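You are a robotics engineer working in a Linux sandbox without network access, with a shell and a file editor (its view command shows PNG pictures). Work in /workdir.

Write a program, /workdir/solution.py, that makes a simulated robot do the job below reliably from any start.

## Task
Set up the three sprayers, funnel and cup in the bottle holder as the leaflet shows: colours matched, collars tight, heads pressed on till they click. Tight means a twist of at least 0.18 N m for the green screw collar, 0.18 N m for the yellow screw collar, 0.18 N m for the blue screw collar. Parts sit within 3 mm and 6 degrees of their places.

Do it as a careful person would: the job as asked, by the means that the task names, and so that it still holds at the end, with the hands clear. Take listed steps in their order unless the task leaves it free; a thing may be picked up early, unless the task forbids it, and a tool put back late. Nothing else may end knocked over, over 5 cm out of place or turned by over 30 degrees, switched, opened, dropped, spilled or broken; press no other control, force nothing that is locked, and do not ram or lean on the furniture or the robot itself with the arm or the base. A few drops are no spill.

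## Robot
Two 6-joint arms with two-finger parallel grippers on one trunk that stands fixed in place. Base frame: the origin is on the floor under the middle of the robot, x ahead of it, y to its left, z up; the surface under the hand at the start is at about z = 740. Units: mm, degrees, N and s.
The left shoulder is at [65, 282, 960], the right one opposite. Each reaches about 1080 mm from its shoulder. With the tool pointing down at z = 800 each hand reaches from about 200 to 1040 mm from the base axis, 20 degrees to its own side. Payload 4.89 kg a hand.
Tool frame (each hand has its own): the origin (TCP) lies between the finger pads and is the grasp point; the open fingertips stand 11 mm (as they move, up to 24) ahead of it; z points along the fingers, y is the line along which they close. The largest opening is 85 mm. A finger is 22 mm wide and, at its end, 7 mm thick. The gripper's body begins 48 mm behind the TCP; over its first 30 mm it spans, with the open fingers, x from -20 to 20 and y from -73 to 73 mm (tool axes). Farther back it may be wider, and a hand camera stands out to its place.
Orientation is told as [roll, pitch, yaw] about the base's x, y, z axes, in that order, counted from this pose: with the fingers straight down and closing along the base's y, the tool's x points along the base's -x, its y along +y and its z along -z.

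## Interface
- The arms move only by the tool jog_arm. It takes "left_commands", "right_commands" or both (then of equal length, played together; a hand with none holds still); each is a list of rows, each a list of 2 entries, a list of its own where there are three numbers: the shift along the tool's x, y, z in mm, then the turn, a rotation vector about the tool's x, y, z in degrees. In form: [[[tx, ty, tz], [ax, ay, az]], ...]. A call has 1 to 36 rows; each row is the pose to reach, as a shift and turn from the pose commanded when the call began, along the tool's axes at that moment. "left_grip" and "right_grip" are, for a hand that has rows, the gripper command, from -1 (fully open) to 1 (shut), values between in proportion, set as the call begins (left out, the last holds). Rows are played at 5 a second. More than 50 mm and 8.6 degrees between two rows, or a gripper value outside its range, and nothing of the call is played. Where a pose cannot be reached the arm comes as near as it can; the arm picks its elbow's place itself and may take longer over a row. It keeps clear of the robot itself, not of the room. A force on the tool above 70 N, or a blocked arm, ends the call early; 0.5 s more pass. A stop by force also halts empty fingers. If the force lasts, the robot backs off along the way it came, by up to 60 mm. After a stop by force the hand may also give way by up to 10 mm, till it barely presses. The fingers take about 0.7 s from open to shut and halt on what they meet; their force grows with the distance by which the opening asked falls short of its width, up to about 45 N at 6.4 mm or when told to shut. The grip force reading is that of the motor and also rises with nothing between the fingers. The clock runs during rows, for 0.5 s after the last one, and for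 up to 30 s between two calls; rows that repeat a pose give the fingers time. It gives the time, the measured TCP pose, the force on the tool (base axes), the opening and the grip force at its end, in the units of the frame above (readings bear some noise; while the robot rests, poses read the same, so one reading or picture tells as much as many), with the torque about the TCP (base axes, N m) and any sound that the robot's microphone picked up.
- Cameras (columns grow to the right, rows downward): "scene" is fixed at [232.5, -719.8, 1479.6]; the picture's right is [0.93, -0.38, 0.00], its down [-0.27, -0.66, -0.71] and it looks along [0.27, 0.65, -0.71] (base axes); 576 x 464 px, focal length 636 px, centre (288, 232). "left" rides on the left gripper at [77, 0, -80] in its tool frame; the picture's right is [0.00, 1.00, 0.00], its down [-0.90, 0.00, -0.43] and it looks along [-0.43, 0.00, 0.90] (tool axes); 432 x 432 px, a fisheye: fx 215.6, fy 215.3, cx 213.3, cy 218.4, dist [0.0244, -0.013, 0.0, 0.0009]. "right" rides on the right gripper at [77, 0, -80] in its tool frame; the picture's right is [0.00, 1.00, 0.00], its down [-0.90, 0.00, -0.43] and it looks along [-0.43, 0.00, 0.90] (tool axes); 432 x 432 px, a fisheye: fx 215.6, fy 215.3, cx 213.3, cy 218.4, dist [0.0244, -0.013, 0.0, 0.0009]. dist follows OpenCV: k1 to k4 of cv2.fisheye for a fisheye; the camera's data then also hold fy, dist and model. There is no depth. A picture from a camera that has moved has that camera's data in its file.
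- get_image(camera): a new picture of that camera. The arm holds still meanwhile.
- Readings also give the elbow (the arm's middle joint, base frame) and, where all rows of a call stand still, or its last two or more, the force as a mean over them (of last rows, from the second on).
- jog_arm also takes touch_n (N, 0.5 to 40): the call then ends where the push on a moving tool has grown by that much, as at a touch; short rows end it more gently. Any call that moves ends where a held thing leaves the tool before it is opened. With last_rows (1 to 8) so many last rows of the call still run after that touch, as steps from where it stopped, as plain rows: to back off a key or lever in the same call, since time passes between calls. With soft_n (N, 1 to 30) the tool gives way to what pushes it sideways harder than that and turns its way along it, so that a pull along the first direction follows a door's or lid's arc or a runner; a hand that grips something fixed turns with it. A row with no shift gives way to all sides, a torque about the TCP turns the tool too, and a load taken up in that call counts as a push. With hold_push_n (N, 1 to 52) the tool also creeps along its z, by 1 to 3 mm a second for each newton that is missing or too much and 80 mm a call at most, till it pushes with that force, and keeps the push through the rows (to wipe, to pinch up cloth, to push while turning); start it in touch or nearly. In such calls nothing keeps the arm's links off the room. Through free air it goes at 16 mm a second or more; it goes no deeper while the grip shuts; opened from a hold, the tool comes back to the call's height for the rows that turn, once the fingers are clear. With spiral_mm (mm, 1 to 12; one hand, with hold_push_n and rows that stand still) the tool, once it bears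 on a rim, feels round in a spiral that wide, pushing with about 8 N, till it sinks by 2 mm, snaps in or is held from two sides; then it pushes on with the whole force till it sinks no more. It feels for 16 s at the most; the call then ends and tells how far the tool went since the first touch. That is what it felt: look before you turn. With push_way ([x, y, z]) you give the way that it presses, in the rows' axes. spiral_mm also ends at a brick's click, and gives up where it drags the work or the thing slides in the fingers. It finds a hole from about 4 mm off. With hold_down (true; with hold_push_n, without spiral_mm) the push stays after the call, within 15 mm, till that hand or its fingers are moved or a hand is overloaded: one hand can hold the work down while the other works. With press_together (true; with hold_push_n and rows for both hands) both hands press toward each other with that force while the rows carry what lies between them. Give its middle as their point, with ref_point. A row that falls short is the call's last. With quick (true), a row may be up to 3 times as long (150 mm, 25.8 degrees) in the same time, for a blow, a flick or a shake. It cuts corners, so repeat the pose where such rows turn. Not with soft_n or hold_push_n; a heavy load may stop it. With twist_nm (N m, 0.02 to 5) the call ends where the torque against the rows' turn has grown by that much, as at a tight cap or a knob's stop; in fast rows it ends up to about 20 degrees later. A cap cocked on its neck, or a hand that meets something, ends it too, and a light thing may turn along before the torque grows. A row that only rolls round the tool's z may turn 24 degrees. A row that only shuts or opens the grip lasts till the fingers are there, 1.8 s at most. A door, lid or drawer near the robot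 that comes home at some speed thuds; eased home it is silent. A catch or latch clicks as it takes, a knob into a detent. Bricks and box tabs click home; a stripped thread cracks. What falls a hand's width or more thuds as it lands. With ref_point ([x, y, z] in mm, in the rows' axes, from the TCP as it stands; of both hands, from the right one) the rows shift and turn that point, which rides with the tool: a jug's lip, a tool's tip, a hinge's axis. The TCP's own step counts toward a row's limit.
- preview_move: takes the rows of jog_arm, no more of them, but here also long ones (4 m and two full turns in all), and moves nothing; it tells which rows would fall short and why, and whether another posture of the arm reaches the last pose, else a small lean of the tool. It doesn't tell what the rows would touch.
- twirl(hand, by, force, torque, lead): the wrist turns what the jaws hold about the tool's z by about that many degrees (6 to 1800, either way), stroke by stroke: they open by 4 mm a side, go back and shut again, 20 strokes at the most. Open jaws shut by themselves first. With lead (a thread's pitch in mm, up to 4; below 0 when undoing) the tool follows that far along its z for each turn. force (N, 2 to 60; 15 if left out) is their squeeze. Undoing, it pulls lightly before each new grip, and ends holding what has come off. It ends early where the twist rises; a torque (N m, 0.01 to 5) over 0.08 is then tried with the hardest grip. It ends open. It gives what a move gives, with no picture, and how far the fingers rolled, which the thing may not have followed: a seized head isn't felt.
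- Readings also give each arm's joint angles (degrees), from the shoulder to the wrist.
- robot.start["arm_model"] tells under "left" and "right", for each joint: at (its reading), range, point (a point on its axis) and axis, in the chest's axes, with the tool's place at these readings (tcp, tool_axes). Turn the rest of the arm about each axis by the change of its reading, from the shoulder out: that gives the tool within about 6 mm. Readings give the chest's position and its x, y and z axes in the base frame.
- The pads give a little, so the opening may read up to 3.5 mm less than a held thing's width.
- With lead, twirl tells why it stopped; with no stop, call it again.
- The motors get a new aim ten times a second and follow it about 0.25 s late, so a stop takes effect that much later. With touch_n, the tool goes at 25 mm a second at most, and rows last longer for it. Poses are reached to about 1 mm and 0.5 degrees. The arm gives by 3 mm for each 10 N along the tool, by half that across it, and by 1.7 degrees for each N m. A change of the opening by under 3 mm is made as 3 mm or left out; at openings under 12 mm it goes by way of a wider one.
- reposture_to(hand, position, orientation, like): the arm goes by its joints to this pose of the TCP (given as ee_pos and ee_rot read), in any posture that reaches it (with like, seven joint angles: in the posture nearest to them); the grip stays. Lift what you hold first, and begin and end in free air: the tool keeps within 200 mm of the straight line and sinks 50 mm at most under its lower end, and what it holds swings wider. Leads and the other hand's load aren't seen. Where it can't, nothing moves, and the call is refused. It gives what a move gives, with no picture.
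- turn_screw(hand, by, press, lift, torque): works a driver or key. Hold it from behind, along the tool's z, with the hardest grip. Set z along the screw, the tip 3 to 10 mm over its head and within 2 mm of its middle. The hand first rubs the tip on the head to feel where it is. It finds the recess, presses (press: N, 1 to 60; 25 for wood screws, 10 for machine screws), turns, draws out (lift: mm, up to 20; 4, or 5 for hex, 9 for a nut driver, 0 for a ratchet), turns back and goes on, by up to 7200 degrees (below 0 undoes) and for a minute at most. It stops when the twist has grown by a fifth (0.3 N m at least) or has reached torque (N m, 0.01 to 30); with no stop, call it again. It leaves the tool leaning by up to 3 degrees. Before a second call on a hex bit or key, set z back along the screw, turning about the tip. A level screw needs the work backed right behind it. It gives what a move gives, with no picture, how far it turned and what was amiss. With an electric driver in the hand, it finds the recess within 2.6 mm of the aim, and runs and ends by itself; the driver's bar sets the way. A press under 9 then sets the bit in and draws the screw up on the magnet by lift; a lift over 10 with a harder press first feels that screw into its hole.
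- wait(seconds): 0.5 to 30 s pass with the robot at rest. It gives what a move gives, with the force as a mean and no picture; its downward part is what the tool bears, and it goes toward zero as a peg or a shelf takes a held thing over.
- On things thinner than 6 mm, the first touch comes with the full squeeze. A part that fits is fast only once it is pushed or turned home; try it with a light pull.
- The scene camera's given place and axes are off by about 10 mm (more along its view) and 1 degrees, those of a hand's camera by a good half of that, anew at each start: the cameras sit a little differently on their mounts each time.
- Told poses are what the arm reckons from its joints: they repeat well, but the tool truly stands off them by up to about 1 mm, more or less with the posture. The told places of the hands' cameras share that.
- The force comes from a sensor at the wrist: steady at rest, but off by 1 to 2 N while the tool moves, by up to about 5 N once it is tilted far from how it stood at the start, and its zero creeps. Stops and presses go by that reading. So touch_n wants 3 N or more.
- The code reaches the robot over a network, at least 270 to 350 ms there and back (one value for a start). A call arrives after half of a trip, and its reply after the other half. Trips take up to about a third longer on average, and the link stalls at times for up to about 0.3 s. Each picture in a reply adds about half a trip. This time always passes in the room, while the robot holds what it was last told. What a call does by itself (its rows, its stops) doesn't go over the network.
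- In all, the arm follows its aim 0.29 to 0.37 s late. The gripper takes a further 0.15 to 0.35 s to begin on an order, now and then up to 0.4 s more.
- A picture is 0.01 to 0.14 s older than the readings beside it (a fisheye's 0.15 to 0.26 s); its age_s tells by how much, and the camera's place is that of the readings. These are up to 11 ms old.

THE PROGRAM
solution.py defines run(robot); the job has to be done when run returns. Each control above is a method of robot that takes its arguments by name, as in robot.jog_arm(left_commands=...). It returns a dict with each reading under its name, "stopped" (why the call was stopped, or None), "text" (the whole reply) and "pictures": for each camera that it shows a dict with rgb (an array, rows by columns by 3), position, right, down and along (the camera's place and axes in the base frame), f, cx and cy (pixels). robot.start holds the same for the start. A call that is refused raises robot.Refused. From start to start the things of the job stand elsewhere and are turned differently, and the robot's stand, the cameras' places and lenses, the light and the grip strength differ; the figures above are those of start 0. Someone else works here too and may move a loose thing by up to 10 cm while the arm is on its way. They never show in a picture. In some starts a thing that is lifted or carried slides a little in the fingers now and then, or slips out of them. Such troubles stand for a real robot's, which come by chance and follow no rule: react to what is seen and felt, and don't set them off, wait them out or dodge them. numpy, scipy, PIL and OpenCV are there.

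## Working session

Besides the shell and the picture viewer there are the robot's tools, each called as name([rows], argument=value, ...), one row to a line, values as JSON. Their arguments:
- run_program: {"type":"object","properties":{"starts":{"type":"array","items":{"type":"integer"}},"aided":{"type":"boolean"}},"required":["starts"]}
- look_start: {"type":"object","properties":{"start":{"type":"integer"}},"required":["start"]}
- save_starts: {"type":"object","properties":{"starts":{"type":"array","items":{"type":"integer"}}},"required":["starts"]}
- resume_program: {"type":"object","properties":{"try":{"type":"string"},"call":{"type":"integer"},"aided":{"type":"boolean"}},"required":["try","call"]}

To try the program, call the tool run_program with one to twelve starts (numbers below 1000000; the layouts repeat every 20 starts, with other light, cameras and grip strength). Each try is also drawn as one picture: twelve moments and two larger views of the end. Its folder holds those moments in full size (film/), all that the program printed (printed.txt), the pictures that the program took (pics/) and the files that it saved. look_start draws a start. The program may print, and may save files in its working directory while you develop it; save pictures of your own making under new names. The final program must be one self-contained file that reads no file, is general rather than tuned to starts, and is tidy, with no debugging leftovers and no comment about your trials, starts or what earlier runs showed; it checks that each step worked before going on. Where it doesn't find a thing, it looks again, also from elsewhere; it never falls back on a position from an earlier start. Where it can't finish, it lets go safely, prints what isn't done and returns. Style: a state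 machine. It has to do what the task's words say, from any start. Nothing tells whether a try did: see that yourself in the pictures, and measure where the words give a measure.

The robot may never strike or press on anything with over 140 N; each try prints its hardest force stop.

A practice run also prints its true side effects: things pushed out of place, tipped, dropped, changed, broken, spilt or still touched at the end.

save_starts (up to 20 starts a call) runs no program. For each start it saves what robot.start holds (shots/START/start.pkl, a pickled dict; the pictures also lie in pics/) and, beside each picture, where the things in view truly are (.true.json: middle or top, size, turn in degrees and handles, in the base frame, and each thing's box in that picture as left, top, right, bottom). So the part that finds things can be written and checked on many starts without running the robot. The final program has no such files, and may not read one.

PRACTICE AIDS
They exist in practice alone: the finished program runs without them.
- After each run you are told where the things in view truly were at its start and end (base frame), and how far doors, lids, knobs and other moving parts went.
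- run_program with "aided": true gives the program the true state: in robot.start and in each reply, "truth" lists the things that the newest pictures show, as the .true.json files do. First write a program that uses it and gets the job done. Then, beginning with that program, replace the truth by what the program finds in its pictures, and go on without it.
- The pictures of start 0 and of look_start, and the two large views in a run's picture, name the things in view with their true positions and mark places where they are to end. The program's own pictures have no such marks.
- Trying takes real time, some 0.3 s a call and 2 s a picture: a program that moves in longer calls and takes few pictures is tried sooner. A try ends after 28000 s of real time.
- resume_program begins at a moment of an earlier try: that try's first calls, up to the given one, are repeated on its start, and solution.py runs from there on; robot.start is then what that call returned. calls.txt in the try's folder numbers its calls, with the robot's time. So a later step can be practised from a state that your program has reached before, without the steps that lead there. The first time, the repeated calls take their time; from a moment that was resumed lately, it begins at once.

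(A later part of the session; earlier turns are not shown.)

run_program(starts=[0,1,2,5,6,9,13,15,18,19], aided=true)

```text
start 0: the program ran to its end; ended at 1172 s after 379 calls; force stops 0; side effects: none; picture: runs/022_start0/film.png
truly, at the start (base frame, mm): green bottle middle [544.0, 104.0, 800.0], turned -115.0 degrees; green neck ring middle [748.0, 93.0, 745.0], turned 78.0 degrees; dip tube middle [654.0, 275.0, 811.0], turned -83.0 degrees; yellow bottle middle [853.0, 294.0, 800.0], turned 60.0 degrees; yellow neck ring middle [755.0, 182.0, 745.0], turned 42.0 degrees; dip tube middle [710.0, 282.0, 811.0], turned -83.0 degrees; blue bottle middle [417.0, 73.0, 800.0], turned 102.0 degrees; blue neck ring middle [581.0, 290.0, 745.0], turned 31.0 degrees; dip tube middle [767.0, 290.0, 811.0], turned -83.0 degrees; dosing cup middle [406.0, -359.0, 768.0], turned -149.0 degrees; small red funnel middle [486.0, -72.0, 771.0], turned -116.0 degrees; green screw collar middle [556.0, -37.0, 757.0], turned 171.0 degrees; green spray head middle [703.0, -259.0, 796.0], turned -89.0 degrees; yellow screw collar middle [598.0, -145.0, 757.0], turned 112.0 degrees; yellow spray head middle [553.0, -261.0, 796.0], turned -89.0 degrees; blue screw collar middle [505.0, 326.0, 757.0], turned -35.0 degrees
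truly, at the end (base frame, mm): green bottle middle [679.0, 90.0, 806.0], turned -89.0 degrees; green neck ring middle [680.0, 89.0, 849.0], turned -145.0 degrees; yellow bottle middle [680.0, 0.0, 806.0], turned 91.0 degrees; yellow neck ring middle [681.0, 1.0, 849.0], turned 29.0 degrees; blue bottle middle [680.0, -90.0, 806.0], turned 92.0 degrees; blue neck ring middle [680.0, -90.0, 849.0], turned 18.0 degrees; dosing cup middle [613.0, 46.0, 774.0], turned -103.0 degrees; small red funnel middle [613.0, -45.0, 782.0], turned -115.0 degrees; green screw collar middle [679.0, 90.0, 874.0], turned 157.0 degrees; green spray head middle [680.0, 79.0, 897.0], turned -90.0 degrees; yellow screw collar middle [680.0, 0.0, 874.0], turned 41.0 degrees; yellow spray head middle [680.0, -11.0, 897.0], turned -90.0 degrees; blue screw collar middle [680.0, -90.0, 874.0], turned -74.0 degrees; blue spray head middle [680.0, -101.0, 897.0], turned -90.0 degrees; vacuum motor unit middle [580.0, -450.0, 808.0], turned -90.0 degrees; new filter middle [500.0, -560.0, 770.0], turned -90.0 degrees
The yellow bottle is not in the fingers.
The blue neck ring is not in the fingers.
The green screw collar is not in the fingers.
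The sprayer set is complete.

start 1: the program ran to its end; ended at 1161 s after 361 calls; force stops 0; side effects: none; picture: runs/022_start1/film.png
truly, at the start (base frame, mm): green bottle middle [747.0, 46.0, 800.0], turned -37.0 degrees; green neck ring middle [442.0, 212.0, 745.0], turned -6.0 degrees; dip tube middle [697.0, 271.0, 811.0], turned -94.0 degrees; yellow bottle middle [925.0, 290.0, 800.0], turned 71.0 degrees; yellow neck ring middle [473.0, -94.0, 745.0], turned 3.0 degrees; dip tube middle [754.0, 267.0, 811.0], turned -94.0 degrees; blue bottle middle [711.0, 156.0, 800.0], turned -18.0 degrees; blue neck ring middle [409.0, 298.0, 745.0], turned 152.0 degrees; dip tube middle [811.0, 263.0, 811.0], turned -94.0 degrees; dosing cup middle [543.0, -86.0, 768.0], turned 17.0 degrees; small red funnel middle [612.0, 49.0, 777.0], turned -116.0 degrees; green screw collar middle [480.0, 7.0, 757.0], turned 122.0 degrees; green spray head middle [725.0, -263.0, 796.0], turned -99.0 degrees; yellow screw collar middle [410.0, -138.0, 757.0], turned -175.0 degrees; yellow spray head middle [577.0, -240.0, 796.0], turned -99.0 degrees; blue screw collar middle [361.0, 100.0, 757.0], turned 127.0 degrees
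truly, at the end (base frame, mm): green bottle middle [680.0, 90.0, 806.0], turned -88.0 degrees; green neck ring middle [680.0, 90.0, 849.0], turned 9.0 degrees; dip tube middle [679.0, -90.0, 816.0], turned -99.0 degrees; yellow bottle middle [680.0, 0.0, 806.0], turned 92.0 degrees; yellow neck ring middle [679.0, -1.0, 849.0], turned 5.0 degrees; blue bottle middle [680.0, -91.0, 806.0], turned -90.0 degrees; blue neck ring middle [679.0, -91.0, 849.0], turned 134.0 degrees; dosing cup middle [613.0, 45.0, 774.0], turned 32.0 degrees; small red funnel middle [613.0, -45.0, 782.0], turned -133.0 degrees; green screw collar middle [680.0, 90.0, 874.0], turned 124.0 degrees; green spray head middle [680.0, 79.0, 897.0], turned -90.0 degrees; yellow screw collar middle [680.0, 0.0, 874.0], turned 173.0 degrees; yellow spray head middle [680.0, -11.0, 897.0], turned -90.0 degrees; blue screw collar middle [680.0, -91.0, 874.0], turned 86.0 degrees; blue spray head middle [680.0, -101.0, 897.0], turned -90.0 degrees; vacuum motor unit middle [580.0, -450.0, 808.0], turned -90.0 degrees
The green bottle is not in the fingers.
The blue bottle has slid in the fingers.
The green dip tube is not in the fingers.
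The yellow screw collar is not in the fingers.
The sprayer set is complete.

start 2: the program ran to its end; ended at 5874 s after 1229 calls; force stops 6, the hardest at 104 N; side effects: sp stand tipped; sp block was pushed out of place; picture: runs/022_start2/film.png
truly, at the start (base frame, mm): green bottle middle [763.0, -21.0, 800.0], turned -146.0 degrees; green neck ring middle [481.0, 15.0, 745.0], turned -108.0 degrees; dip tube middle [704.0, 337.0, 811.0], turned -125.0 degrees; yellow bottle middle [745.0, 145.0, 800.0], turned 118.0 degrees; yellow neck ring middle [498.0, 183.0, 745.0], turned -4.0 degrees; dip tube middle [750.0, 304.0, 811.0], turned -125.0 degrees; blue bottle middle [455.0, 333.0, 800.0], turned -115.0 degrees; blue neck ring middle [349.0, 51.0, 745.0], turned 57.0 degrees; dip tube middle [797.0, 271.0, 811.0], turned -125.0 degrees; dosing cup middle [549.0, -110.0, 768.0], turned -151.0 degrees; small red funnel middle [585.0, 300.0, 771.0], turned -134.0 degrees; green screw collar middle [388.0, -125.0, 757.0], turned -168.0 degrees; green spray head middle [701.0, -200.0, 796.0], turned -80.0 degrees; yellow screw collar middle [565.0, -6.0, 757.0], turned 131.0 degrees; yellow spray head middle [553.0, -225.0, 796.0], turned -80.0 degrees; blue screw collar middle [448.0, -50.0, 757.0], turned -150.0 degrees
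truly, at the end (base frame, mm): green bottle middle [680.0, 90.0, 806.0], turned -88.0 degrees; green neck ring middle [681.0, 91.0, 849.0], turned -62.0 degrees; yellow bottle middle [680.0, -1.0, 806.0], turned 90.0 degrees; yellow neck ring middle [679.0, 0.0, 849.0], turned 42.0 degrees; blue bottle middle [680.0, -90.0, 806.0], turned -89.0 degrees; blue neck ring middle [679.0, -90.0, 849.0], turned 29.0 degrees; dip tube middle [579.0, 153.0, 756.0], turned 168.0 degrees; dosing cup middle [613.0, 46.0, 774.0], turned -135.0 degrees; small red funnel middle [613.0, -45.0, 782.0], turned -164.0 degrees; green screw collar middle [680.0, 90.0, 874.0], turned 95.0 degrees; green spray head middle [680.0, 79.0, 897.0], turned -90.0 degrees; yellow screw collar middle [566.0, -7.0, 757.0], turned 131.0 degrees; yellow spray head middle [553.0, -225.0, 796.0], turned -80.0 degrees; blue screw collar middle [680.0, -90.0, 874.0], turned -179.0 degrees; blue spray head middle [680.0, -101.0, 897.0], turned -90.0 degrees; vacuum motor unit middle [580.0, -450.0, 808.0], turned -90.0 degrees
The blue bottle has slid in the fingers.
The green bottle is not in the fingers.
The green neck ring is not in the fingers.
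The green dip tube is not in the fingers.
The yellow dip tube is not in the fingers.
The blue dip tube is no longer where it was.
The yellow dip tube is no longer where it was.
The yellow dip tube is not in the fingers.
The yellow dip tube has slid in the fingers.
The hand met something on its way to the yellow dip tube.
The hand met something on its way to the yellow dip tube.
The hand met something on its way to the yellow dip tube.
The hand met something on its way to the yellow dip tube.
GAVE UP the yellow dip tube cannot be brought to its place
The blue dip tube is no longer where it was.
The hand met something on its way to the blue dip tube.
The hand met something on its way to the blue dip tube.
The blue dip tube is not in the fingers.
The blue screw collar is not in the fingers.
The green screw collar is not in the fingers.
The sprayer set is complete.

start 5: the program ran to its end; ended at 3957 s after 894 calls; force stops 0; side effects: none; picture: runs/022_start5/film.png
truly, at the start (base frame, mm): green bottle middle [657.0, 205.0, 800.0], turned 77.0 degrees; green neck ring middle [790.0, 263.0, 745.0], turned -106.0 degrees; dip tube middle [761.0, 365.0, 811.0], turned -68.0 degrees; yellow bottle middle [875.0, 177.0, 800.0], turned 28.0 degrees; yellow neck ring middle [688.0, 284.0, 745.0], turned 117.0 degrees; dip tube middle [814.0, 387.0, 811.0], turned -68.0 degrees; blue bottle middle [508.0, 351.0, 800.0], turned 130.0 degrees; blue neck ring middle [856.0, 260.0, 745.0], turned -114.0 degrees; dip tube middle [866.0, 408.0, 811.0], turned -68.0 degrees; dosing cup middle [544.0, -193.0, 768.0], turned -139.0 degrees; small red funnel middle [560.0, 232.0, 771.0], turned 33.0 degrees; green screw collar middle [840.0,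 -58.0, 757.0], turned -20.0 degrees; green spray head middle [858.0, -165.0, 796.0], turned -89.0 degrees; yellow screw collar middle [658.0, 130.0, 757.0], turned -32.0 degrees; yellow spray head middle [708.0, -169.0, 796.0], turned -89.0 degrees; blue screw collar middle [545.0, -110.0, 757.0], turned 39.0 degrees
truly, at the end (base frame, mm): green bottle middle [780.0, 191.0, 806.0], turned 92.0 degrees; green neck ring middle [780.0, 191.0, 849.0], turned 121.0 degrees; yellow bottle middle [779.0, 100.0, 806.0], turned 0.0 degrees; yellow neck ring middle [779.0, 100.0, 849.0], turned 85.0 degrees; blue bottle middle [780.0, 11.0, 806.0], turned 0.0 degrees; blue neck ring middle [781.0, 11.0, 849.0], turned -129.0 degrees; dosing cup middle [713.0, 145.0, 774.0], turned -109.0 degrees; small red funnel middle [713.0, 55.0, 782.0], turned 104.0 degrees; green screw collar middle [780.0, 191.0, 874.0], turned -24.0 degrees; green spray head middle [780.0, 180.0, 897.0], turned -90.0 degrees; yellow screw collar middle [779.0, 100.0, 874.0], turned -60.0 degrees; yellow spray head middle [779.0, 90.0, 897.0], turned -90.0 degrees; blue screw collar middle [780.0, 11.0, 874.0], turned 25.0 degrees; blue spray head middle [780.0, 0.0, 897.0], turned -91.0 degrees; new filter middle [600.0, -460.0, 770.0], turned -90.0 degrees; vacuum motor unit middle [680.0, -350.0, 808.0], turned -90.0 degrees
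The funnel is not in the fingers.
The green bottle is not in the fingers.
The green bottle is no longer where it was.
The green bottle is no longer where it was.
The blue bottle is not in the fingers.
The blue bottle is no longer where it was.
The green bottle is not in the fingers.
The green bottle is no longer where it was.
The yellow neck ring is not in the fingers.
The yellow dip tube is not in the fingers.
The blue screw collar is not in the fingers.
The sprayer set is complete.

start 6: the program ran to its end; ended at 1942 s after 551 calls; force stops 0; side effects: none; picture: runs/022_start6/film.png
truly, at the start (base frame, mm): green bottle middle [604.0, 105.0, 800.0], turned 14.0 degrees; green neck ring middle [837.0, -13.0, 745.0], turned 28.0 degrees; dip tube middle [728.0, 366.0, 811.0], turned -93.0 degrees; yellow bottle middle [948.0, 370.0, 800.0], turned -120.0 degrees; yellow neck ring middle [672.0, 202.0, 745.0], turned -38.0 degrees; dip tube middle [785.0, 363.0, 811.0], turned -93.0 degrees; blue bottle middle [475.0, 31.0, 800.0], turned 123.0 degrees; blue neck ring middle [698.0, 273.0, 745.0], turned -1.0 degrees; dip tube middle [842.0, 359.0, 811.0], turned -93.0 degrees; dosing cup middle [476.0, -73.0, 768.0], turned -129.0 degrees; small red funnel middle [820.0, 248.0, 771.0], turned -157.0 degrees; green screw collar middle [587.0, -32.0, 757.0], turned 103.0 degrees; green spray head middle [870.0, -172.0, 796.0], turned -86.0 degrees; yellow screw collar middle [648.0, -253.0, 757.0], turned 116.0 degrees; yellow spray head middle [720.0, -181.0, 796.0], turned -86.0 degrees; blue screw collar middle [446.0, 160.0, 757.0], turned -151.0 degrees
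truly, at the end (base frame, mm): green bottle middle [780.0, 141.0, 806.0], turned 2.0 degrees; green neck ring middle [779.0, 141.0, 849.0], turned 77.0 degrees; yellow bottle middle [780.0, 51.0, 806.0], turned -180.0 degrees; yellow neck ring middle [780.0, 52.0, 849.0], turned 30.0 degrees; blue bottle middle [780.0, -39.0, 806.0], turned 89.0 degrees; blue neck ring middle [779.0, -40.0, 849.0], turned -60.0 degrees; dosing cup middle [713.0, 96.0, 774.0], turned -99.0 degrees; small red funnel middle [713.0, 5.0, 782.0], turned -170.0 degrees; green screw collar middle [780.0, 141.0, 874.0], turned 100.0 degrees; green spray head middle [780.0, 130.0, 897.0], turned -90.0 degrees; yellow screw collar middle [780.0, 51.0, 874.0], turned 123.0 degrees; yellow spray head middle [780.0, 40.0, 897.0], turned -91.0 degrees; blue screw collar middle [780.0, -39.0, 874.0], turned 175.0 degrees; blue spray head middle [780.0, -50.0, 897.0], turned -91.0 degrees; new filter middle [600.0, -510.0, 770.0], turned -90.0 degrees; vacuum motor unit middle [680.0, -400.0, 808.0], turned -90.0 degrees
The yellow neck ring is not in the fingers.
The yellow spray head is not in the fingers.
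The green spray head is not in the fingers.
The sprayer set is complete.

start 9: the program ran to its end; ended at 1357 s after 421 calls; force stops 0; side effects: none; picture: runs/022_start9/film.png
truly, at the start (base frame, mm): green bottle middle [546.0, 70.0, 800.0], turned -165.0 degrees; green neck ring middle [406.0, -92.0, 745.0], turned -171.0 degrees; dip tube middle [632.0, 150.0, 811.0], turned -78.0 degrees; yellow bottle middle [832.0, 273.0, 800.0], turned -157.0 degrees; yellow neck ring middle [509.0, -83.0, 745.0], turned 71.0 degrees; dip tube middle [688.0, 162.0, 811.0], turned -78.0 degrees; blue bottle middle [511.0, -193.0, 800.0], turned 142.0 degrees; blue neck ring middle [753.0, -205.0, 745.0], turned 54.0 degrees; dip tube middle [743.0, 174.0, 811.0], turned -78.0 degrees; dosing cup middle [377.0, -261.0, 768.0], turned 76.0 degrees; small red funnel middle [311.0, 36.0, 771.0], turned 104.0 degrees; green screw collar middle [476.0, -448.0, 757.0], turned -167.0 degrees; green spray head middle [677.0, -326.0, 796.0], turned -96.0 degrees; yellow screw collar middle [735.0, -119.0, 757.0], turned -162.0 degrees; yellow spray head middle [528.0, -310.0, 796.0], turned -96.0 degrees; blue screw collar middle [468.0, 38.0, 757.0], turned 144.0 degrees
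truly, at the end (base frame, mm): green bottle middle [680.0, -9.0, 806.0], turned -180.0 degrees; green neck ring middle [679.0, -9.0, 849.0], turned 159.0 degrees; dip tube middle [680.0, -189.0, 816.0], turned -104.0 degrees; yellow bottle middle [680.0, -99.0, 806.0], turned -90.0 degrees; yellow neck ring middle [680.0, -99.0, 849.0], turned 56.0 degrees; dip tube middle [680.0, -99.0, 816.0], turned -89.0 degrees; blue bottle middle [680.0, -189.0, 806.0], turned 90.0 degrees; blue neck ring middle [679.0, -190.0, 849.0], turned 41.0 degrees; dip tube middle [680.0, -9.0, 816.0], turned -105.0 degrees; dosing cup middle [613.0, -55.0, 774.0], turned 91.0 degrees; small red funnel middle [613.0, -145.0, 782.0], turned 68.0 degrees; green screw collar middle [680.0, -9.0, 874.0], turned -127.0 degrees; green spray head middle [680.0, -20.0, 897.0], turned -90.0 degrees; yellow screw collar middle [680.0, -99.0, 874.0], turned 133.0 degrees; yellow spray head middle [680.0, -110.0, 897.0], turned -90.0 degrees; blue screw collar middle [680.0, -189.0, 874.0], turned 118.0 degrees
The funnel is not in the fingers.
The green neck ring is not in the fingers.
The blue spray head is not in the fingers.
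The sprayer set is complete.

start 13: the program ran to its end; ended at 2391 s after 634 calls; force stops 0; side effects: none; picture: runs/022_start13/film.png
truly, at the start (base frame, mm): green bottle middle [860.0, 207.0, 800.0], turned 112.0 degrees; green neck ring middle [702.0, -277.0, 745.0], turned -176.0 degrees; dip tube middle [652.0, 198.0, 811.0], turned -94.0 degrees; yellow bottle middle [539.0, -7.0, 800.0], turned 95.0 degrees; yellow neck ring middle [472.0, 82.0, 745.0], turned -83.0 degrees; dip tube middle [709.0, 195.0, 811.0], turned -94.0 degrees; blue bottle middle [545.0, -99.0, 800.0], turned -84.0 degrees; blue neck ring middle [482.0, -217.0, 745.0], turned 86.0 degrees; dip tube middle [766.0, 191.0, 811.0], turned -94.0 degrees; dosing cup middle [738.0, -123.0, 768.0], turned 99.0 degrees; small red funnel middle [394.0, 45.0, 771.0], turned -20.0 degrees; green screw collar middle [464.0, -394.0, 757.0], turned 16.0 degrees; green spray head middle [727.0, -363.0, 796.0], turned -88.0 degrees; yellow screw collar middle [737.0, 42.0, 757.0], turned 99.0 degrees; yellow spray head middle [577.0, -368.0, 796.0], turned -88.0 degrees; blue screw collar middle [367.0, -306.0, 757.0], turned 109.0 degrees
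truly, at the end (base frame, mm): green bottle middle [680.0, -9.0, 806.0], turned 91.0 degrees; green neck ring middle [679.0, -10.0, 849.0], turned 156.0 degrees; dip tube middle [680.0, -99.0, 816.0], turned -120.0 degrees; yellow bottle middle [679.0, -99.0, 806.0], turned 90.0 degrees; yellow neck ring middle [679.0, -99.0, 849.0], turned -117.0 degrees; dip tube middle [680.0, -10.0, 816.0], turned 3.0 degrees; blue bottle middle [681.0, -189.0, 806.0], turned -90.0 degrees; blue neck ring middle [680.0, -190.0, 849.0], turned 87.0 degrees; dip tube middle [681.0, -188.0, 816.0], turned -136.0 degrees; dosing cup middle [613.0, -54.0, 774.0], turned 114.0 degrees; small red funnel middle [613.0, -145.0, 782.0], turned -50.0 degrees; green screw collar middle [680.0, -9.0, 874.0], turned 48.0 degrees; green spray head middle [680.0, -20.0, 897.0], turned -90.0 degrees; yellow screw collar middle [679.0, -99.0, 874.0], turned 95.0 degrees; yellow spray head middle [680.0, -110.0, 897.0], turned -90.0 degrees; blue screw collar middle [681.0, -189.0, 874.0], turned 103.0 degrees
The green dip tube is not in the fingers.
The yellow spray head is not in the fingers.
The blue spray head is not in the fingers.
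The green spray head is not in the fingers.
The sprayer set is complete.

start 15: the program ran to its end; ended at 1224 s after 377 calls; force stops 0; side effects: none; picture: runs/022_start15/film.png
truly, at the start (base frame, mm): green bottle middle [537.0, 73.0, 800.0], turned -114.0 degrees; green neck ring middle [552.0, -146.0, 745.0], turned -136.0 degrees; dip tube middle [643.0, 206.0, 811.0], turned -96.0 degrees; yellow bottle middle [511.0, 294.0, 800.0], turned 25.0 degrees; yellow neck ring middle [465.0, 34.0, 745.0], turned -179.0 degrees; dip tube middle [700.0, 200.0, 811.0], turned -96.0 degrees; blue bottle middle [906.0, 211.0, 800.0], turned -70.0 degrees; blue neck ring middle [767.0, 34.0, 745.0], turned 106.0 degrees; dip tube middle [757.0, 194.0, 811.0], turned -96.0 degrees; dosing cup middle [517.0, -20.0, 768.0], turned 9.0 degrees; small red funnel middle [378.0, 43.0, 771.0], turned 151.0 degrees; green screw collar middle [479.0, -407.0, 757.0], turned 48.0 degrees; green spray head middle [717.0, -269.0, 796.0], turned -88.0 degrees; yellow screw collar middle [329.0, -218.0, 757.0], turned 80.0 degrees; yellow spray head middle [567.0, -275.0, 796.0], turned -88.0 degrees; blue screw collar middle [418.0, -70.0, 757.0], turned 38.0 degrees
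truly, at the end (base frame, mm): green bottle middle [681.0, 41.0, 806.0], turned -90.0 degrees; green neck ring middle [680.0, 41.0, 849.0], turned -120.0 degrees; yellow bottle middle [680.0, -50.0, 806.0], turned 0.0 degrees; yellow neck ring middle [679.0, -49.0, 849.0], turned 165.0 degrees; blue bottle middle [680.0, -140.0, 806.0], turned 1.0 degrees; blue neck ring middle [680.0, -140.0, 849.0], turned 169.0 degrees; dosing cup middle [613.0, -4.0, 774.0], turned 9.0 degrees; small red funnel middle [613.0, -95.0, 782.0], turned 121.0 degrees; green screw collar middle [681.0, 41.0, 874.0], turned 54.0 degrees; green spray head middle [681.0, 30.0, 897.0], turned -89.0 degrees; yellow screw collar middle [680.0, -50.0, 874.0], turned 97.0 degrees; yellow spray head middle [680.0, -60.0, 897.0], turned -90.0 degrees; blue screw collar middle [680.0, -140.0, 874.0], turned 6.0 degrees; blue spray head middle [680.0, -151.0, 897.0], turned -90.0 degrees; vacuum motor unit middle [580.0, -500.0, 808.0], turned -90.0 degrees; brush spacer middle [525.0, 435.0, 745.0], turned -90.0 degrees
The yellow screw collar is not in the fingers.
The green screw collar is not in the fingers.
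The sprayer set is complete.

start 18: the program ran to its end; ended at 1515 s after 444 calls; force stops 0; side effects: none; picture: runs/022_start18/film.png
truly, at the start (base frame, mm): green bottle middle [762.0, 213.0, 800.0], turned 2.0 degrees; green neck ring middle [467.0, -292.0, 745.0], turned 148.0 degrees; dip tube middle [635.0, 289.0, 811.0], turned -86.0 degrees; yellow bottle middle [927.0, 328.0, 800.0], turned 146.0 degrees; yellow neck ring middle [375.0, 22.0, 745.0], turned -8.0 degrees; dip tube middle [692.0, 293.0, 811.0], turned -86.0 degrees; blue bottle middle [517.0, -5.0, 800.0], turned -70.0 degrees; blue neck ring middle [563.0, -166.0, 745.0], turned 27.0 degrees; dip tube middle [749.0, 298.0, 811.0], turned -86.0 degrees; dosing cup middle [532.0, -100.0, 768.0], turned 64.0 degrees; small red funnel middle [459.0, 313.0, 771.0], turned -53.0 degrees; green screw collar middle [753.0, -24.0, 757.0], turned -115.0 degrees; green spray head middle [697.0, -268.0, 796.0], turned -93.0 degrees; yellow screw collar middle [403.0, 118.0, 757.0], turned 163.0 degrees; yellow spray head middle [548.0, -260.0, 796.0], turned -93.0 degrees; blue screw collar middle [461.0, -128.0, 757.0], turned 93.0 degrees
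truly, at the end (base frame, mm): green bottle middle [680.0, 89.0, 806.0], turned 90.0 degrees; green neck ring middle [679.0, 89.0, 849.0], turned 179.0 degrees; yellow bottle middle [679.0, 0.0, 806.0], turned 180.0 degrees; yellow neck ring middle [679.0, 0.0, 849.0], turned -10.0 degrees; blue bottle middle [681.0, -90.0, 806.0], turned -89.0 degrees; blue neck ring middle [680.0, -90.0, 849.0], turned 13.0 degrees; dosing cup middle [613.0, 46.0, 774.0], turned 79.0 degrees; small red funnel middle [613.0, -45.0, 782.0], turned -82.0 degrees; green screw collar middle [680.0, 89.0, 874.0], turned -161.0 degrees; green spray head middle [680.0, 79.0, 897.0], turned -90.0 degrees; yellow screw collar middle [679.0, 0.0, 874.0], turned 142.0 degrees; yellow spray head middle [679.0, -10.0, 897.0], turned -90.0 degrees; blue screw collar middle [681.0, -90.0, 874.0], turned 71.0 degrees; blue spray head middle [681.0, -101.0, 897.0], turned -90.0 degrees; vacuum motor unit middle [580.0, -450.0, 808.0], turned -90.0 degrees; new filter middle [500.0, -560.0, 770.0], turned -90.0 degrees
The cup is not in the fingers.
The green dip tube is not in the fingers.
The blue dip tube is not in the fingers.
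The blue spray head is not in the fingers.
The sprayer set is complete.

start 19: the program ran to its end; ended at 2021 s after 567 calls; force stops 0; side effects: none; picture: runs/022_start19/film.png
truly, at the start (base frame, mm): green bottle middle [508.0, -57.0, 800.0], turned 17.0 degrees; green neck ring middle [584.0, 197.0, 745.0], turned 64.0 degrees; dip tube middle [637.0, 330.0, 811.0], turned -85.0 degrees; yellow bottle middle [413.0, 224.0, 800.0], turned 106.0 degrees; yellow neck ring middle [395.0, -87.0, 745.0], turned -75.0 degrees; dip tube middle [693.0, 334.0, 811.0], turned -85.0 degrees; blue bottle middle [671.0, 189.0, 800.0], turned -16.0 degrees; blue neck ring middle [491.0, 335.0, 745.0], turned -166.0 degrees; dip tube middle [750.0, 339.0, 811.0], turned -85.0 degrees; dosing cup middle [448.0, -213.0, 768.0], turned -141.0 degrees; small red funnel middle [765.0, 230.0, 771.0], turned -38.0 degrees; green screw collar middle [561.0, -170.0, 757.0], turned -34.0 degrees; green spray head middle [738.0, -263.0, 796.0], turned -85.0 degrees; yellow screw collar middle [531.0, 123.0, 757.0], turned 4.0 degrees; yellow spray head middle [588.0, -276.0, 796.0], turned -85.0 degrees; blue screw collar middle [532.0, 34.0, 757.0], turned 2.0 degrees
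truly, at the end (base frame, mm): green bottle middle [680.0, 90.0, 806.0], turned 91.0 degrees; green neck ring middle [680.0, 91.0, 849.0], turned 62.0 degrees; yellow bottle middle [680.0, 0.0, 806.0], turned 90.0 degrees; yellow neck ring middle [680.0, 0.0, 849.0], turned -74.0 degrees; blue bottle middle [679.0, -91.0, 806.0], turned 1.0 degrees; blue neck ring middle [679.0, -91.0, 849.0], turned -119.0 degrees; dosing cup middle [614.0, 45.0, 774.0], turned -123.0 degrees; small red funnel middle [613.0, -45.0, 782.0], turned -166.0 degrees; green screw collar middle [680.0, 90.0, 874.0], turned -21.0 degrees; green spray head middle [681.0, 80.0, 897.0], turned -89.0 degrees; yellow screw collar middle [680.0, 0.0, 874.0], turned -36.0 degrees; yellow spray head middle [680.0, -10.0, 897.0], turned -90.0 degrees; blue screw collar middle [679.0, -91.0, 874.0], turned -25.0 degrees; blue spray head middle [680.0, -101.0, 897.0], turned -90.0 degrees; vacuum motor unit middle [580.0, -450.0, 808.0], turned -90.0 degrees; new filter middle [500.0, -560.0, 770.0], turned -90.0 degrees
The cup is not in the fingers.
The funnel is not in the fingers.
The blue neck ring is not in the fingers.
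The green dip tube is not in the fingers.
The yellow screw collar is not in the fingers.
The green screw collar is not in the fingers.
The blue spray head is not in the fingers.
The green spray head is not in the fingers.
The blue spray head is not in the fingers.
The sprayer set is complete.
```

```bash
cd /workdir; ls; ls dev; wc -l dev/src/*; ls runs | tail -30; grep -n stopped runs/022_start2/log.txt | grep -v "stopped None" | head -30
```

```text
dev
pics
runs
shots
solution.py
start0
v
a1.py
a2.py
a3.py
a4.py
a5.py
base.py
bench.py
bench0.py
build.sh
cache
cam.py
cams0.pkl
data.py
dbg.py
drop1.py
ed.py
final_019.py
geo.py
lib.py
mkbench.py
mkresume.py
mont.py
p0.py
p1.py
p2.py
pics.py
pp.py
rl.py
shapefit.py
short.py
src
story.py
t1.py
t10.py
t11.py
t12.py
t13.py
t14.py
t15.py
t16.py
t17.py
t18.py
t19.py
t2.py
t20.py
t21.py
t22.py
t23.py
t24.py
t25.py
t26.py
t27.py
t28.py
t29.py
t3.py
t4.py
t5.py
t6.py
t7.py
t8.py
t9.py
trace.py
x_tilt.py
   13 dev/src/00_head.py
  191 dev/src/10_geometry.py
  132 dev/src/20_shapes.py
  344 dev/src/30_vision.py
  143 dev/src/35_search.py
  280 dev/src/40_world.py
  131 dev/src/50_arms.py
  226 dev/src/60_plan.py
  377 dev/src/70_job.py
 1837 total
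019_start43
019_start44
019_start45
019_start46
019_start47
019_start48
019_start49
019_start50
019_start51
020_start40
021_start10
021_start11
021_start12
021_start14
021_start16
021_start17
021_start3
021_start4
021_start7
021_start8
022_start0
022_start1
022_start13
022_start15
022_start18
022_start19
022_start2
022_start5
022_start6
022_start9
67:   #56 jog_arm left 14 {'touch_n': 6} t 161.9 [613.3, -44.9, 815.8] [0.1, 0.2, -29.8] F [-0.5, 0.9, 1.5] T [-0.08, -0.02, 0.02] op 46.4 stopped in row 14 (left hand): the force on the tool changed by as much as was asked; the commanded pose now lies on the row's line, as far along as the tool got
94:   #69 jog_arm right 15 {'touch_n': 6} t 195.0 [612.7, 45.4, 807.3] [0.0, -0.2, 30.3] F [0.1, 0.6, 0.8] T [-0.05, -0.01, 0.01] op 34.8 stopped in row 15 (right hand): the force on the tool changed by as much as was asked; the commanded pose now lies on the row's line, as far along as the tool got
121:   #82 jog_arm left 15 {'touch_n': 6} t 227.2 [680.2, -0.4, 863.9] [0.2, 0.0, 0.3] F [-1.0, 0.5, 1.7] T [-0.1, -0.08, 0.02] op 42.0 stopped in row 7 (left hand): the force on the tool changed by as much as was asked; the commanded pose now lies on the row's line, as far along as the tool got
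122:   #83 jog_arm left 10 {'touch_n': 6} t 228.6 [680.3, -0.5, 863.9] [0.2, 0.1, 0.3] F [-1.1, 0.8, 1.3] T [-0.1, -0.1, 0.02] op 42.0 stopped in row 3 (left hand): the force on the tool changed by as much as was asked; the commanded pose now lies on the row's line, as far along as the tool got
123:   #84 jog_arm left 5 {'hold_push_n': 9, 'spiral_mm': 5} t 235.7 [679.0, 0.3, 833.8] [-0.1, 0.0, -0.3] F [0.0, 1.2, 1.6] T [-0.11, 0.0, 0.03] op 42.0 the left tool went since the first touch: [-1.2, 0.7, -30.1] | stopped in row 5 (left hand): it sank and bears again, or is held from two sides; the commanded pose is now the measured one
151:   #97 jog_arm left 14 {'touch_n': 6} t 268.7 [680.6, -89.4, 841.4] [0.0, 0.0, 0.2] F [-0.6, 1.1, 1.4] T [-0.14, -0.13, 0.04] op 42.0 stopped in row 14 (left hand): the force on the tool changed by as much as was asked; the commanded pose now lies on the row's line, as far along as the tool got
257:   #164 jog_arm left 12 {'touch_n': 6} t 500.1 [679.5, 0.2, 869.2] [0.1, -0.3, -29.7] F [-0.4, 1.1, 2.5] T [-0.15, -0.12, 0.04] op 34.5 stopped in row 12 (left hand): the force on the tool changed by as much as was asked; the commanded pose now lies on the row's line, as far along as the tool got
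285:   #178 jog_arm right 12 {'touch_n': 6} t 536.0 [680.2, -88.3, 869.5] [0.0, -0.1, 15.1] F [0.1, 0.4, 0.8] T [-0.04, 0.02, 0.01] op 34.1 stopped in row 12 (right hand): the force on the tool changed by as much as was asked; the commanded pose now lies on the row's line, as far along as the tool got
312:   #191 jog_arm left 12 {'touch_n': 6} t 569.2 [679.7, 89.5, 868.3] [-0.1, 0.2, -15.2] F [-0.2, 1.0, 3.7] T [-0.06, -0.13, 0.03] op 34.5 stopped in row 12 (left hand): the force on the tool changed by as much as was asked; the commanded pose now lies on the row's line, as far along as the tool got
439:   #277 jog_arm left 17 {'touch_n': 6} t 960.4 [688.0, 101.6, 890.0] [-0.1, 53.7, 60.1] F [1.0, 0.9, 3.4] T [0.04, 0.05, -0.12] op 23.1 stopped in row 17 (left hand): the force on the tool changed by as much as was asked; the commanded pose now lies on the row's line, as far along as the tool got
450:   #281 jog_arm left 23 {'left_grip': 0.08558030480656509} t 972.6 [773.1, 193.8, 904.0] [0.4, 31.4, -51.9] F [0.6, 0.4, 3.2] T [-0.22, -0.1, 0.1] op 38.7 stops so far: 1, the hardest at 70 N | stopped in row 23 (left hand): the force on the tool passed its limit at 70 N (the readings are from after the stop); the commanded pose is now the measured one
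658:   #472 jog_arm left 25 {'left_grip': 0.08558030480656509} t 2106.9 [771.7, 210.7, 893.5] [5.9, -1.2, -50.9] F [-1.8, 2.7, 4.3] T [-0.22, -0.24, 0.04] op 39.3 stops so far: 2, the hardest at 97 N | stopped in row 25 (left hand): the force on the tool passed its limit at 97 N (the readings are from after the stop); the commanded pose is now the measured one
662:   #473 jog_arm left 9 {'left_grip': 0.08558030480656509} t 2113.1 [781.3, 193.4, 903.4] [2.5, 30.1, -50.6] F [-1.3, 2.6, 6.0] T [-0.28, -0.3, 0.16] op 39.3 stops so far: 3, the hardest at 97 N | stopped in row 9 (left hand): the force on the tool passed its limit at 81 N (the readings are from after the stop); the commanded pose is now the measured one
667:   #475 jog_arm left 16 {'left_grip': 0.08558030480656509} t 2126.5 [770.5, 211.7, 896.0] [-3.4, -0.4, 129.2] F [-1.9, 2.6, 5.3] T [-0.22, -0.31, 0.05] op 39.6 stops so far: 4, the hardest at 97 N | stopped in row 16 (left hand): the force on the tool passed its limit at 80 N (the readings are from after the stop); the commanded pose is now the measured one
671:   #476 jog_arm left 11 {'left_grip': 0.08558030480656509} t 2134.1 [682.6, 315.1, 890.8] [-4.9, 3.9, 128.6] F [-2.8, 2.8, 3.8] T [-0.26, -0.3, 0.01] op 39.3 stops so far: 5, the hardest at 97 N | stopped in row 11 (left hand): the force on the tool passed its limit at 79 N (the readings are from after the stop); the commanded pose is now the measured one
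676:   #478 jog_arm left 17 {'left_grip': 0.08558030480656509} t 2148.4 [683.7, 314.9, 889.8] [5.1, -3.9, -51.2] F [-2.8, 1.1, 4.9] T [-0.12, -0.31, 0.0] op 39.3 stops so far: 6, the hardest at 104 N | stopped in row 17 (left hand): the force on the tool passed its limit at 104 N (the readings are from after the stop); the commanded pose is now the measured one
1074:   #833 jog_arm left 6 {'touch_n': 6} t 4026.0 [468.3, 100.0, 771.4] [0.0, 6.6, 0.2] F [-1.6, 2.8, 1.8] T [-0.38, -0.19, 0.09] op 23.1 stops so far: 6, the hardest at 104 N | stopped in row 6 (left hand): the force on the tool changed by as much as was asked; the commanded pose now lies on the row's line, as far along as the tool got
1108:   #856 jog_arm left 13 {'touch_n': 6} t 4145.7 [483.3, 99.2, 773.7] [0.4, 31.4, -0.7] F [0.1, 2.1, 1.3] T [-0.25, -0.08, 0.22] op 39.3 stops so far: 6, the hardest at 104 N | stopped in row 13 (left hand): the force on the tool changed by as much as was asked; the commanded pose now lies on the row's line, as far along as the tool got
1140:   #879 jog_arm right 14 {'touch_n': 6} t 4272.0 [483.6, 99.6, 773.8] [0.4, 31.6, -0.5] F [0.7, -1.1, -1.9] T [0.13, 0.29, 0.01] op 39.3 stops so far: 6, the hardest at 104 N | stopped in row 14 (right hand): the force on the tool changed by as much as was asked; the commanded pose now lies on the row's line, as far along as the tool got
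1172:   #902 jog_arm right 15 {'touch_n': 6} t 4402.6 [484.4, 100.8, 773.9] [-0.2, -31.6, -179.9] F [0.5, -1.5, -1.5] T [0.15, 0.27, 0.0] op 39.3 stops so far: 6, the hardest at 104 N | stopped in row 15 (right hand): the force on the tool changed by as much as was asked; the commanded pose now lies on the row's line, as far along as the tool got
1205:   #926 jog_arm left 15 {'touch_n': 6} t 4534.3 [483.8, 99.3, 773.3] [-0.1, -31.5, 179.8] F [-0.4, 2.1, 1.5] T [-0.25, -0.11, 0.22] op 38.7 stops so far: 6, the hardest at 104 N | stopped in row 15 (left hand): the force on the tool changed by as much as was asked; the commanded pose now lies on the row's line, as far along as the tool got
1265:   #967 jog_arm left 15 {'touch_n': 6} t 4758.9 [482.6, 99.7, 773.3] [0.0, 31.6, 0.0] F [0.1, 2.4, 1.6] T [-0.31, -0.11, 0.26] op 38.7 stops so far: 6, the hardest at 104 N | stopped in row 15 (left hand): the force on the tool changed by as much as was asked; the commanded pose now lies on the row's line, as far along as the tool got
1297:   #990 jog_arm right 15 {'touch_n': 6} t 4884.9 [483.3, 100.3, 773.5] [0.2, 31.4, -0.6] F [0.0, -1.1, -1.9] T [0.11, 0.22, -0.02] op 39.3 stops so far: 6, the hardest at 104 N | stopped in row 15 (right hand): the force on the tool changed by as much as was asked; the commanded pose now lies on the row's line, as far along as the tool got
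1338:   #1017 jog_arm left 7 {'touch_n': 6} t 5015.6 [381.6, 30.1, 771.4] [0.1, 1.5, -119.9] F [-1.0, 3.0, 0.6] T [-0.44, -0.23, 0.04] op 23.1 stops so far: 6, the hardest at 104 N | stopped in row 7 (left hand): the force on the tool changed by as much as was asked; the commanded pose now lies on the row's line, as far along as the tool got
1379:   #1045 jog_arm right 14 {} t 5142.8 [403.9, 3.5, 887.7] [11.6, -29.9, 45.3] F [-0.4, -2.0, -0.2] T [0.28, -0.04, 0.09] op 0.0 stops so far: 6, the hardest at 104 N | stopped in row 6 (right hand): the held thing left the tool; the commanded pose is now the measured one
1425:   #1077 jog_arm right 17 {'touch_n': 6} t 5292.7 [688.3, -101.1, 889.6] [-0.2, 54.1, -60.3] F [0.3, -3.7, 0.5] T [0.58, 0.11, -0.07] op 23.1 stops so far: 6, the hardest at 104 N | stopped in row 17 (right hand): the force on the tool changed by as much as was asked; the commanded pose now lies on the row's line, as far along as the tool got
1467:   #1101 twirl right 0 {'by': 1400, 'force': 15, 'torque': 0.25, 'lead': 3.0} t 5420.6 [680.2, -89.6, 886.2] [0.5, -0.2, 44.9] F [-0.1, -1.0, -1.1] T [0.14, 0.01, 0.01] op 49.1 stops so far: 6, the hardest at 104 N | fingers rolled: 742.0 | strokes: 7 | stopped: the twist at the wrist rose to the torque asked for
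1487:   #1113 jog_arm left 18 {} t 5449.7 [530.0, -20.7, 867.1] [-0.3, -0.2, -29.6] F [-1.8, 3.1, -0.7] T [-0.43, -0.31, 0.04] op 0.0 stops so far: 6, the hardest at 104 N | stopped in row 9 (left hand): the held thing left the tool; the commanded pose is now the measured one
1530:   #1142 jog_arm right 6 {'touch_n': 6} t 5581.8 [403.3, -303.7, 769.8] [0.1, -18.1, 30.0] F [-0.1, -0.6, 0.2] T [0.09, -0.02, 0.04] op 32.8 stops so far: 6, the hardest at 104 N | stopped in row 6 (right hand): the force on the tool changed by as much as was asked; the commanded pose now lies on the row's line, as far along as the tool got
1567:   #1163 jog_arm right 6 {'touch_n': 6} t 5655.6 [397.8, -107.7, 769.7] [0.1, -42.3, 30.0] F [0.1, -2.0, 2.7] T [0.16, 0.17, 0.24] op 32.8 stops so far: 6, the hardest at 104 N | stopped in row 6 (right hand): the force on the tool changed by as much as was asked; the commanded pose now lies on the row's line, as far along as the tool got
```

```bash
cd /workdir/dev; cat story.py; cat short.py; cat pp.py; cat drop1.py; cat trace.py; cat build.sh
```

```text
# story.py RUN "part name" [from]: what happened to a part
import sys,re
L=open(sys.argv[1]+'/log.txt').read().split('\n'); name=sys.argv[2]; a=int(sys.argv[3]) if len(sys.argv)>3 else 0; n=0; cur=''; st=''; last=None
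for l in L:
    m=re.match(r'\s+#(\d+)',l)
    if m: n=int(m.group(1))
    if re.match(r'[A-Z]{4}',l) and not l.startswith('DROPPED'): st=l.split()[0]; cur=l
    if n<a: continue
    if name in l and re.match(r'\s+(plan|PRINT)|DROPPED',l) or name in l and 'believed' in l and st in('SEARCH','CHECK','ALIGN','APPROACH') or name in cur and m and ('stopped' in l or 'heard' in l or 'short' in l) :
        l=l.replace(name,'').replace(', ',','); l=re.sub(r' +',' ',l); l=re.sub(r'\] \[[0-9.,]+\] yaw','] yaw',l)
        if m: l=re.sub(r"\{.*?\} t [0-9.]+",'',l); l=re.sub(r' T \[[^\]]*\]','',l); l=re.sub(r'stopped in row \d+ \(\w+ hand\): ','STOP ',l); l=l.replace('the force on the tool changed by as much as was asked','TOUCH'); l=re.sub(r'; the commanded.*','',l)
        print(n,st[:5],l[:190])
import sys,re
# short.py log [from] [to] : compact view
L=open(sys.argv[1]).read().split('\n'); a=int(sys.argv[2]) if len(sys.argv)>2 else 0; b=int(sys.argv[3]) if len(sys.argv)>3 else 10**9; n=0
for l in L:
    m=re.match(r'\s+#(\d+)',l)
    if m: n=int(m.group(1))
    if a<=n<=b:
        l=l.replace('jog_arm ','').replace('the force on the tool changed by as much as was asked','TOUCH').replace("'",'').replace(', ',',')
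        l=re.sub(r"; the commanded pose now lies on the row.s line[^|]*",'',l.replace('rows line',"row's line")); l=re.sub(r' T \[[^\]]*\]','',l) if 'twirl' not in l else l
        l=re.sub(r'(left|right) joints allow[^\]]*\]','',l); l=re.sub(r'stopped in row \d+ \(\w+ hand\): ','STOP ',l); l=re.sub(r'(\.\d\d)\d+',r'\1',l)
        print(l[:400])
# pp.py RUN cols i i i... : montage by the log's picture index
import sys,pickle,cv2,numpy as np
R=pickle.load(open(sys.argv[1]+'/pics.pkl','rb')); cols=int(sys.argv[2]); ims=[]
for i in sys.argv[3:]:
    r=R[int(i)]; im=np.ascontiguousarray(r['picture']['rgb'][...,::-1]); im=np.clip(im*1.25,0,255).astype(np.uint8); cv2.putText(im,'%s #%d %s'%(i,r['n'],r['state']),(5,20),0,.55,(0,255,255),1); ims.append(im)
ims+=[np.zeros_like(ims[0])]*(-len(ims)%cols)
cv2.imwrite('/workdir/v/a.png',np.vstack([np.hstack(ims[k:k+cols]) for k in range(0,len(ims),cols)]))

# ---- practice only: opens the fingers on the way, so that recovery from a fall can be practised
DROP_CHANCE={FUNNELS:.25,CUPS:.25,BOTTLES:.17,RINGS:.2,TUBES:.3,COLLARS:.27,HEADS:.35}
SEED=4
def prepare(job,spy):
    rng=np.random.default_rng(SEED+int(spy.start['left_ee_pos'][0]*10)); carry=job.carry; dropped=set()
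    def dropping():
        arm,part=job.arm,job.part
        if part in dropped or part.tries>1 or rng.random()>DROP_CHANCE[part.kind]: return carry()
        dropped.add(part)
        arm.go(shifted(arm.aim,30*Z),step=12)
        goals=plan_route(job.world,arm,job.over_goal(job.plan.place.depth+14),part,job.held); poses=[]
        for a,b in zip([arm.aim]+goals,goals):
            n=int(max(distance_between(a,b)/(25,6.5)))+1; poses+=[blend(a,b,k/n) for k in range(1,n+1)]
        k=int(rng.uniform(0.45,1)*(len(poses)-2)) if rng.random()<.6 else len(poses); poses.append(shifted(poses[-1],(*rng.normal(0,2,2),0)))
        if k: arm.go(*poses[:k],step=26)
        if job.holding(): arm.go(*poses[k:k+5],step=26,opening=min(job.plan.hold.width+8,85))
        log('DROPPED',part.name,'%d/%d'%(k,len(poses)),(arm.pose@job.held)[:3,3])
        return job.lost()
    job.carry=dropping
    for name in ('choose','search','tighten'):
        def guarded(f=getattr(job,name)):
            try: return f()
            except GiveUp as e:
                print('GAVE UP',e); spy.n+=1000000; snapshot(job,spy); spy.n-=1000000; p=job.part; order=[k for ks in LEAFLET_STEPS for k in ks]
                job.world.parts=[q for q in job.world.parts if not(q is p or p.colour is not None and q.colour==p.colour and order.index(q.kind)>order.index(p.kind))]
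                return State.CHOOSE
        setattr(job,name,guarded)


# ---- development only: logs calls, states and the errors against the truth
import pickle, time, re as _re
np.set_printoptions(precision=1,suppress=True,linewidth=200)
LOG=open('log.txt','w'); _print=print
def print(*a,**k):
    _print(*a,**k)
    if not k: _print('   PRINT',*a,file=LOG)
def log(*a): print(*a,file=LOG,flush=True)
def ps(T): return np.round(T[:3,3],1),np.round(turn_vector(T[:3,:3]),1)
def tname(p): return {'funnel':'small red funnel','cup':'dosing cup'}.get(p.name,'dip tube' if getattr(p,'kind',None) is TUBES else p.name)
class Spy:
    def __init__(s,r): s.r=r; s.start=r.start; s.Refused=r.Refused; s.n=0; s.truth=r.start.get('truth'); s.pics=[]; s.job=None
    def __getattr__(s,name):
        f=getattr(s.r,name)
        def g(**k):
            r=f(**k); s.n+=1
            if r.get('truth'): s.truth=r['truth']
            if name=='get_image':
                h=k['camera']; a=[a for a in s.job.arms if a.side==h][0]
                s.pics.append(dict(n=s.n,side=h,picture=r['pictures'][h],opening=a.opening,truth=r.get('truth'),state=s.state,part=getattr(s.job.part,'name',None),held=s.job.held))
                log('   #%d picture %d'%(s.n,len(s.pics)-1),h)
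            elif name!='preview_move':
                h=k.get('hand') or ('left' if 'left_commands' in k else 'right')
                o={a:b for a,b in k.items() if 'commands' not in a and a not in('hand','push_way')}
                extra=[l for l in r['text'].split('\n') if l.strip() and 'joints allow' not in l and not l.startswith(('left_','right_','chest','time','truth'))]
                log('   #%d'%s.n,name,h,len(k.get(h+'_commands',[])),o,'t',r['time'],r[h+'_ee_pos'],r[h+'_ee_rot'],'F',r[h+'_contact_force'],'T',r[h+'_torque'],'op',r[h+'_opening'],' | '.join(extra)[:420])
            return r
        return g
def true_of(spy,p):
    c=[t for t in spy.truth or [] if t['name']==tname(p)]
    if not c or p.pose is None: return None
    return min(c,key=lambda t:np.linalg.norm(np.array(t['centre'])-p.middle))
def snapshot(job,spy):
    pickle.dump(dict(n=spy.n,cams={a.side:(a.camera.correction,a.camera.table_tint) for a in job.arms},
        things={t.name:(t.pose,t.missing,getattr(t,'done',None)) for t in [job.world.holder]+job.world.stands+job.world.parts},leaflets=[l.pose for l in job.world.leaflets],pegs=[l.pose for l in job.world.pegs]),open(('state%03d.pkl' if spy.n<1e6 else 'gaveup%03d.pkl')%(spy.n%1000000),'wb'))
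def run(robot):
    spy=Spy(robot); job=Job(spy); spy.job=job; state=State.SURVEY; t0=time.process_time()
    if 'prepare' in globals(): state=prepare(job,spy) or state
    try:
        while state is not State.DONE:
            spy.state=state.name; log(state.name,getattr(job.part,'name',''),'cpu %.0f'%(time.process_time()-t0))
            was=state; n=len(spy.pics); state=job.step(state)
            p=job.part
            if was is State.CHOOSE and state is State.APPROACH:
                log('   plan',p.name,round(job.plan.cost,2),job.plan.arm.side,'pick',(p.pose@job.plan.grasp)[:3,3],'hold',np.round(job.plan.hold.middle),round(job.plan.hold.width),'leans',[round(angle_between((T@job.plan.grasp)[:3,2],-Z)) for T in (p.pose,job.plan.goal)],'place',job.plan.place.cost,job.plan.goal[:3,3],'tilt',round(angle_between(p.pose[:3,2],Z)))
            if p is not None and len(spy.pics)>n:
                t=true_of(spy,p)
                if t: log('   believed',p.name,p.middle,'tilt %.0f'%angle_between(p.pose[:3,2],Z),'MISSING'*bool(p.missing),'truth',t['centre'],t.get('foot_top_z'),'yaw',t.get('yaw'),'tilt',t.get('tilt'))
            if state is State.CHOOSE: snapshot(job,spy)
    finally:
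        pickle.dump(spy.pics,open('pics.pkl','wb'))
#!/bin/bash
# build.sh [trace|final] [extra files]
cd /workdir; cat dev/src/*.py > dev/lib.py
if [ "$1" = trace ]; then shift; cat dev/lib.py dev/trace.py "$@" > solution.py; fi
if [ "$1" = final ]; then cp dev/lib.py solution.py; fi
```

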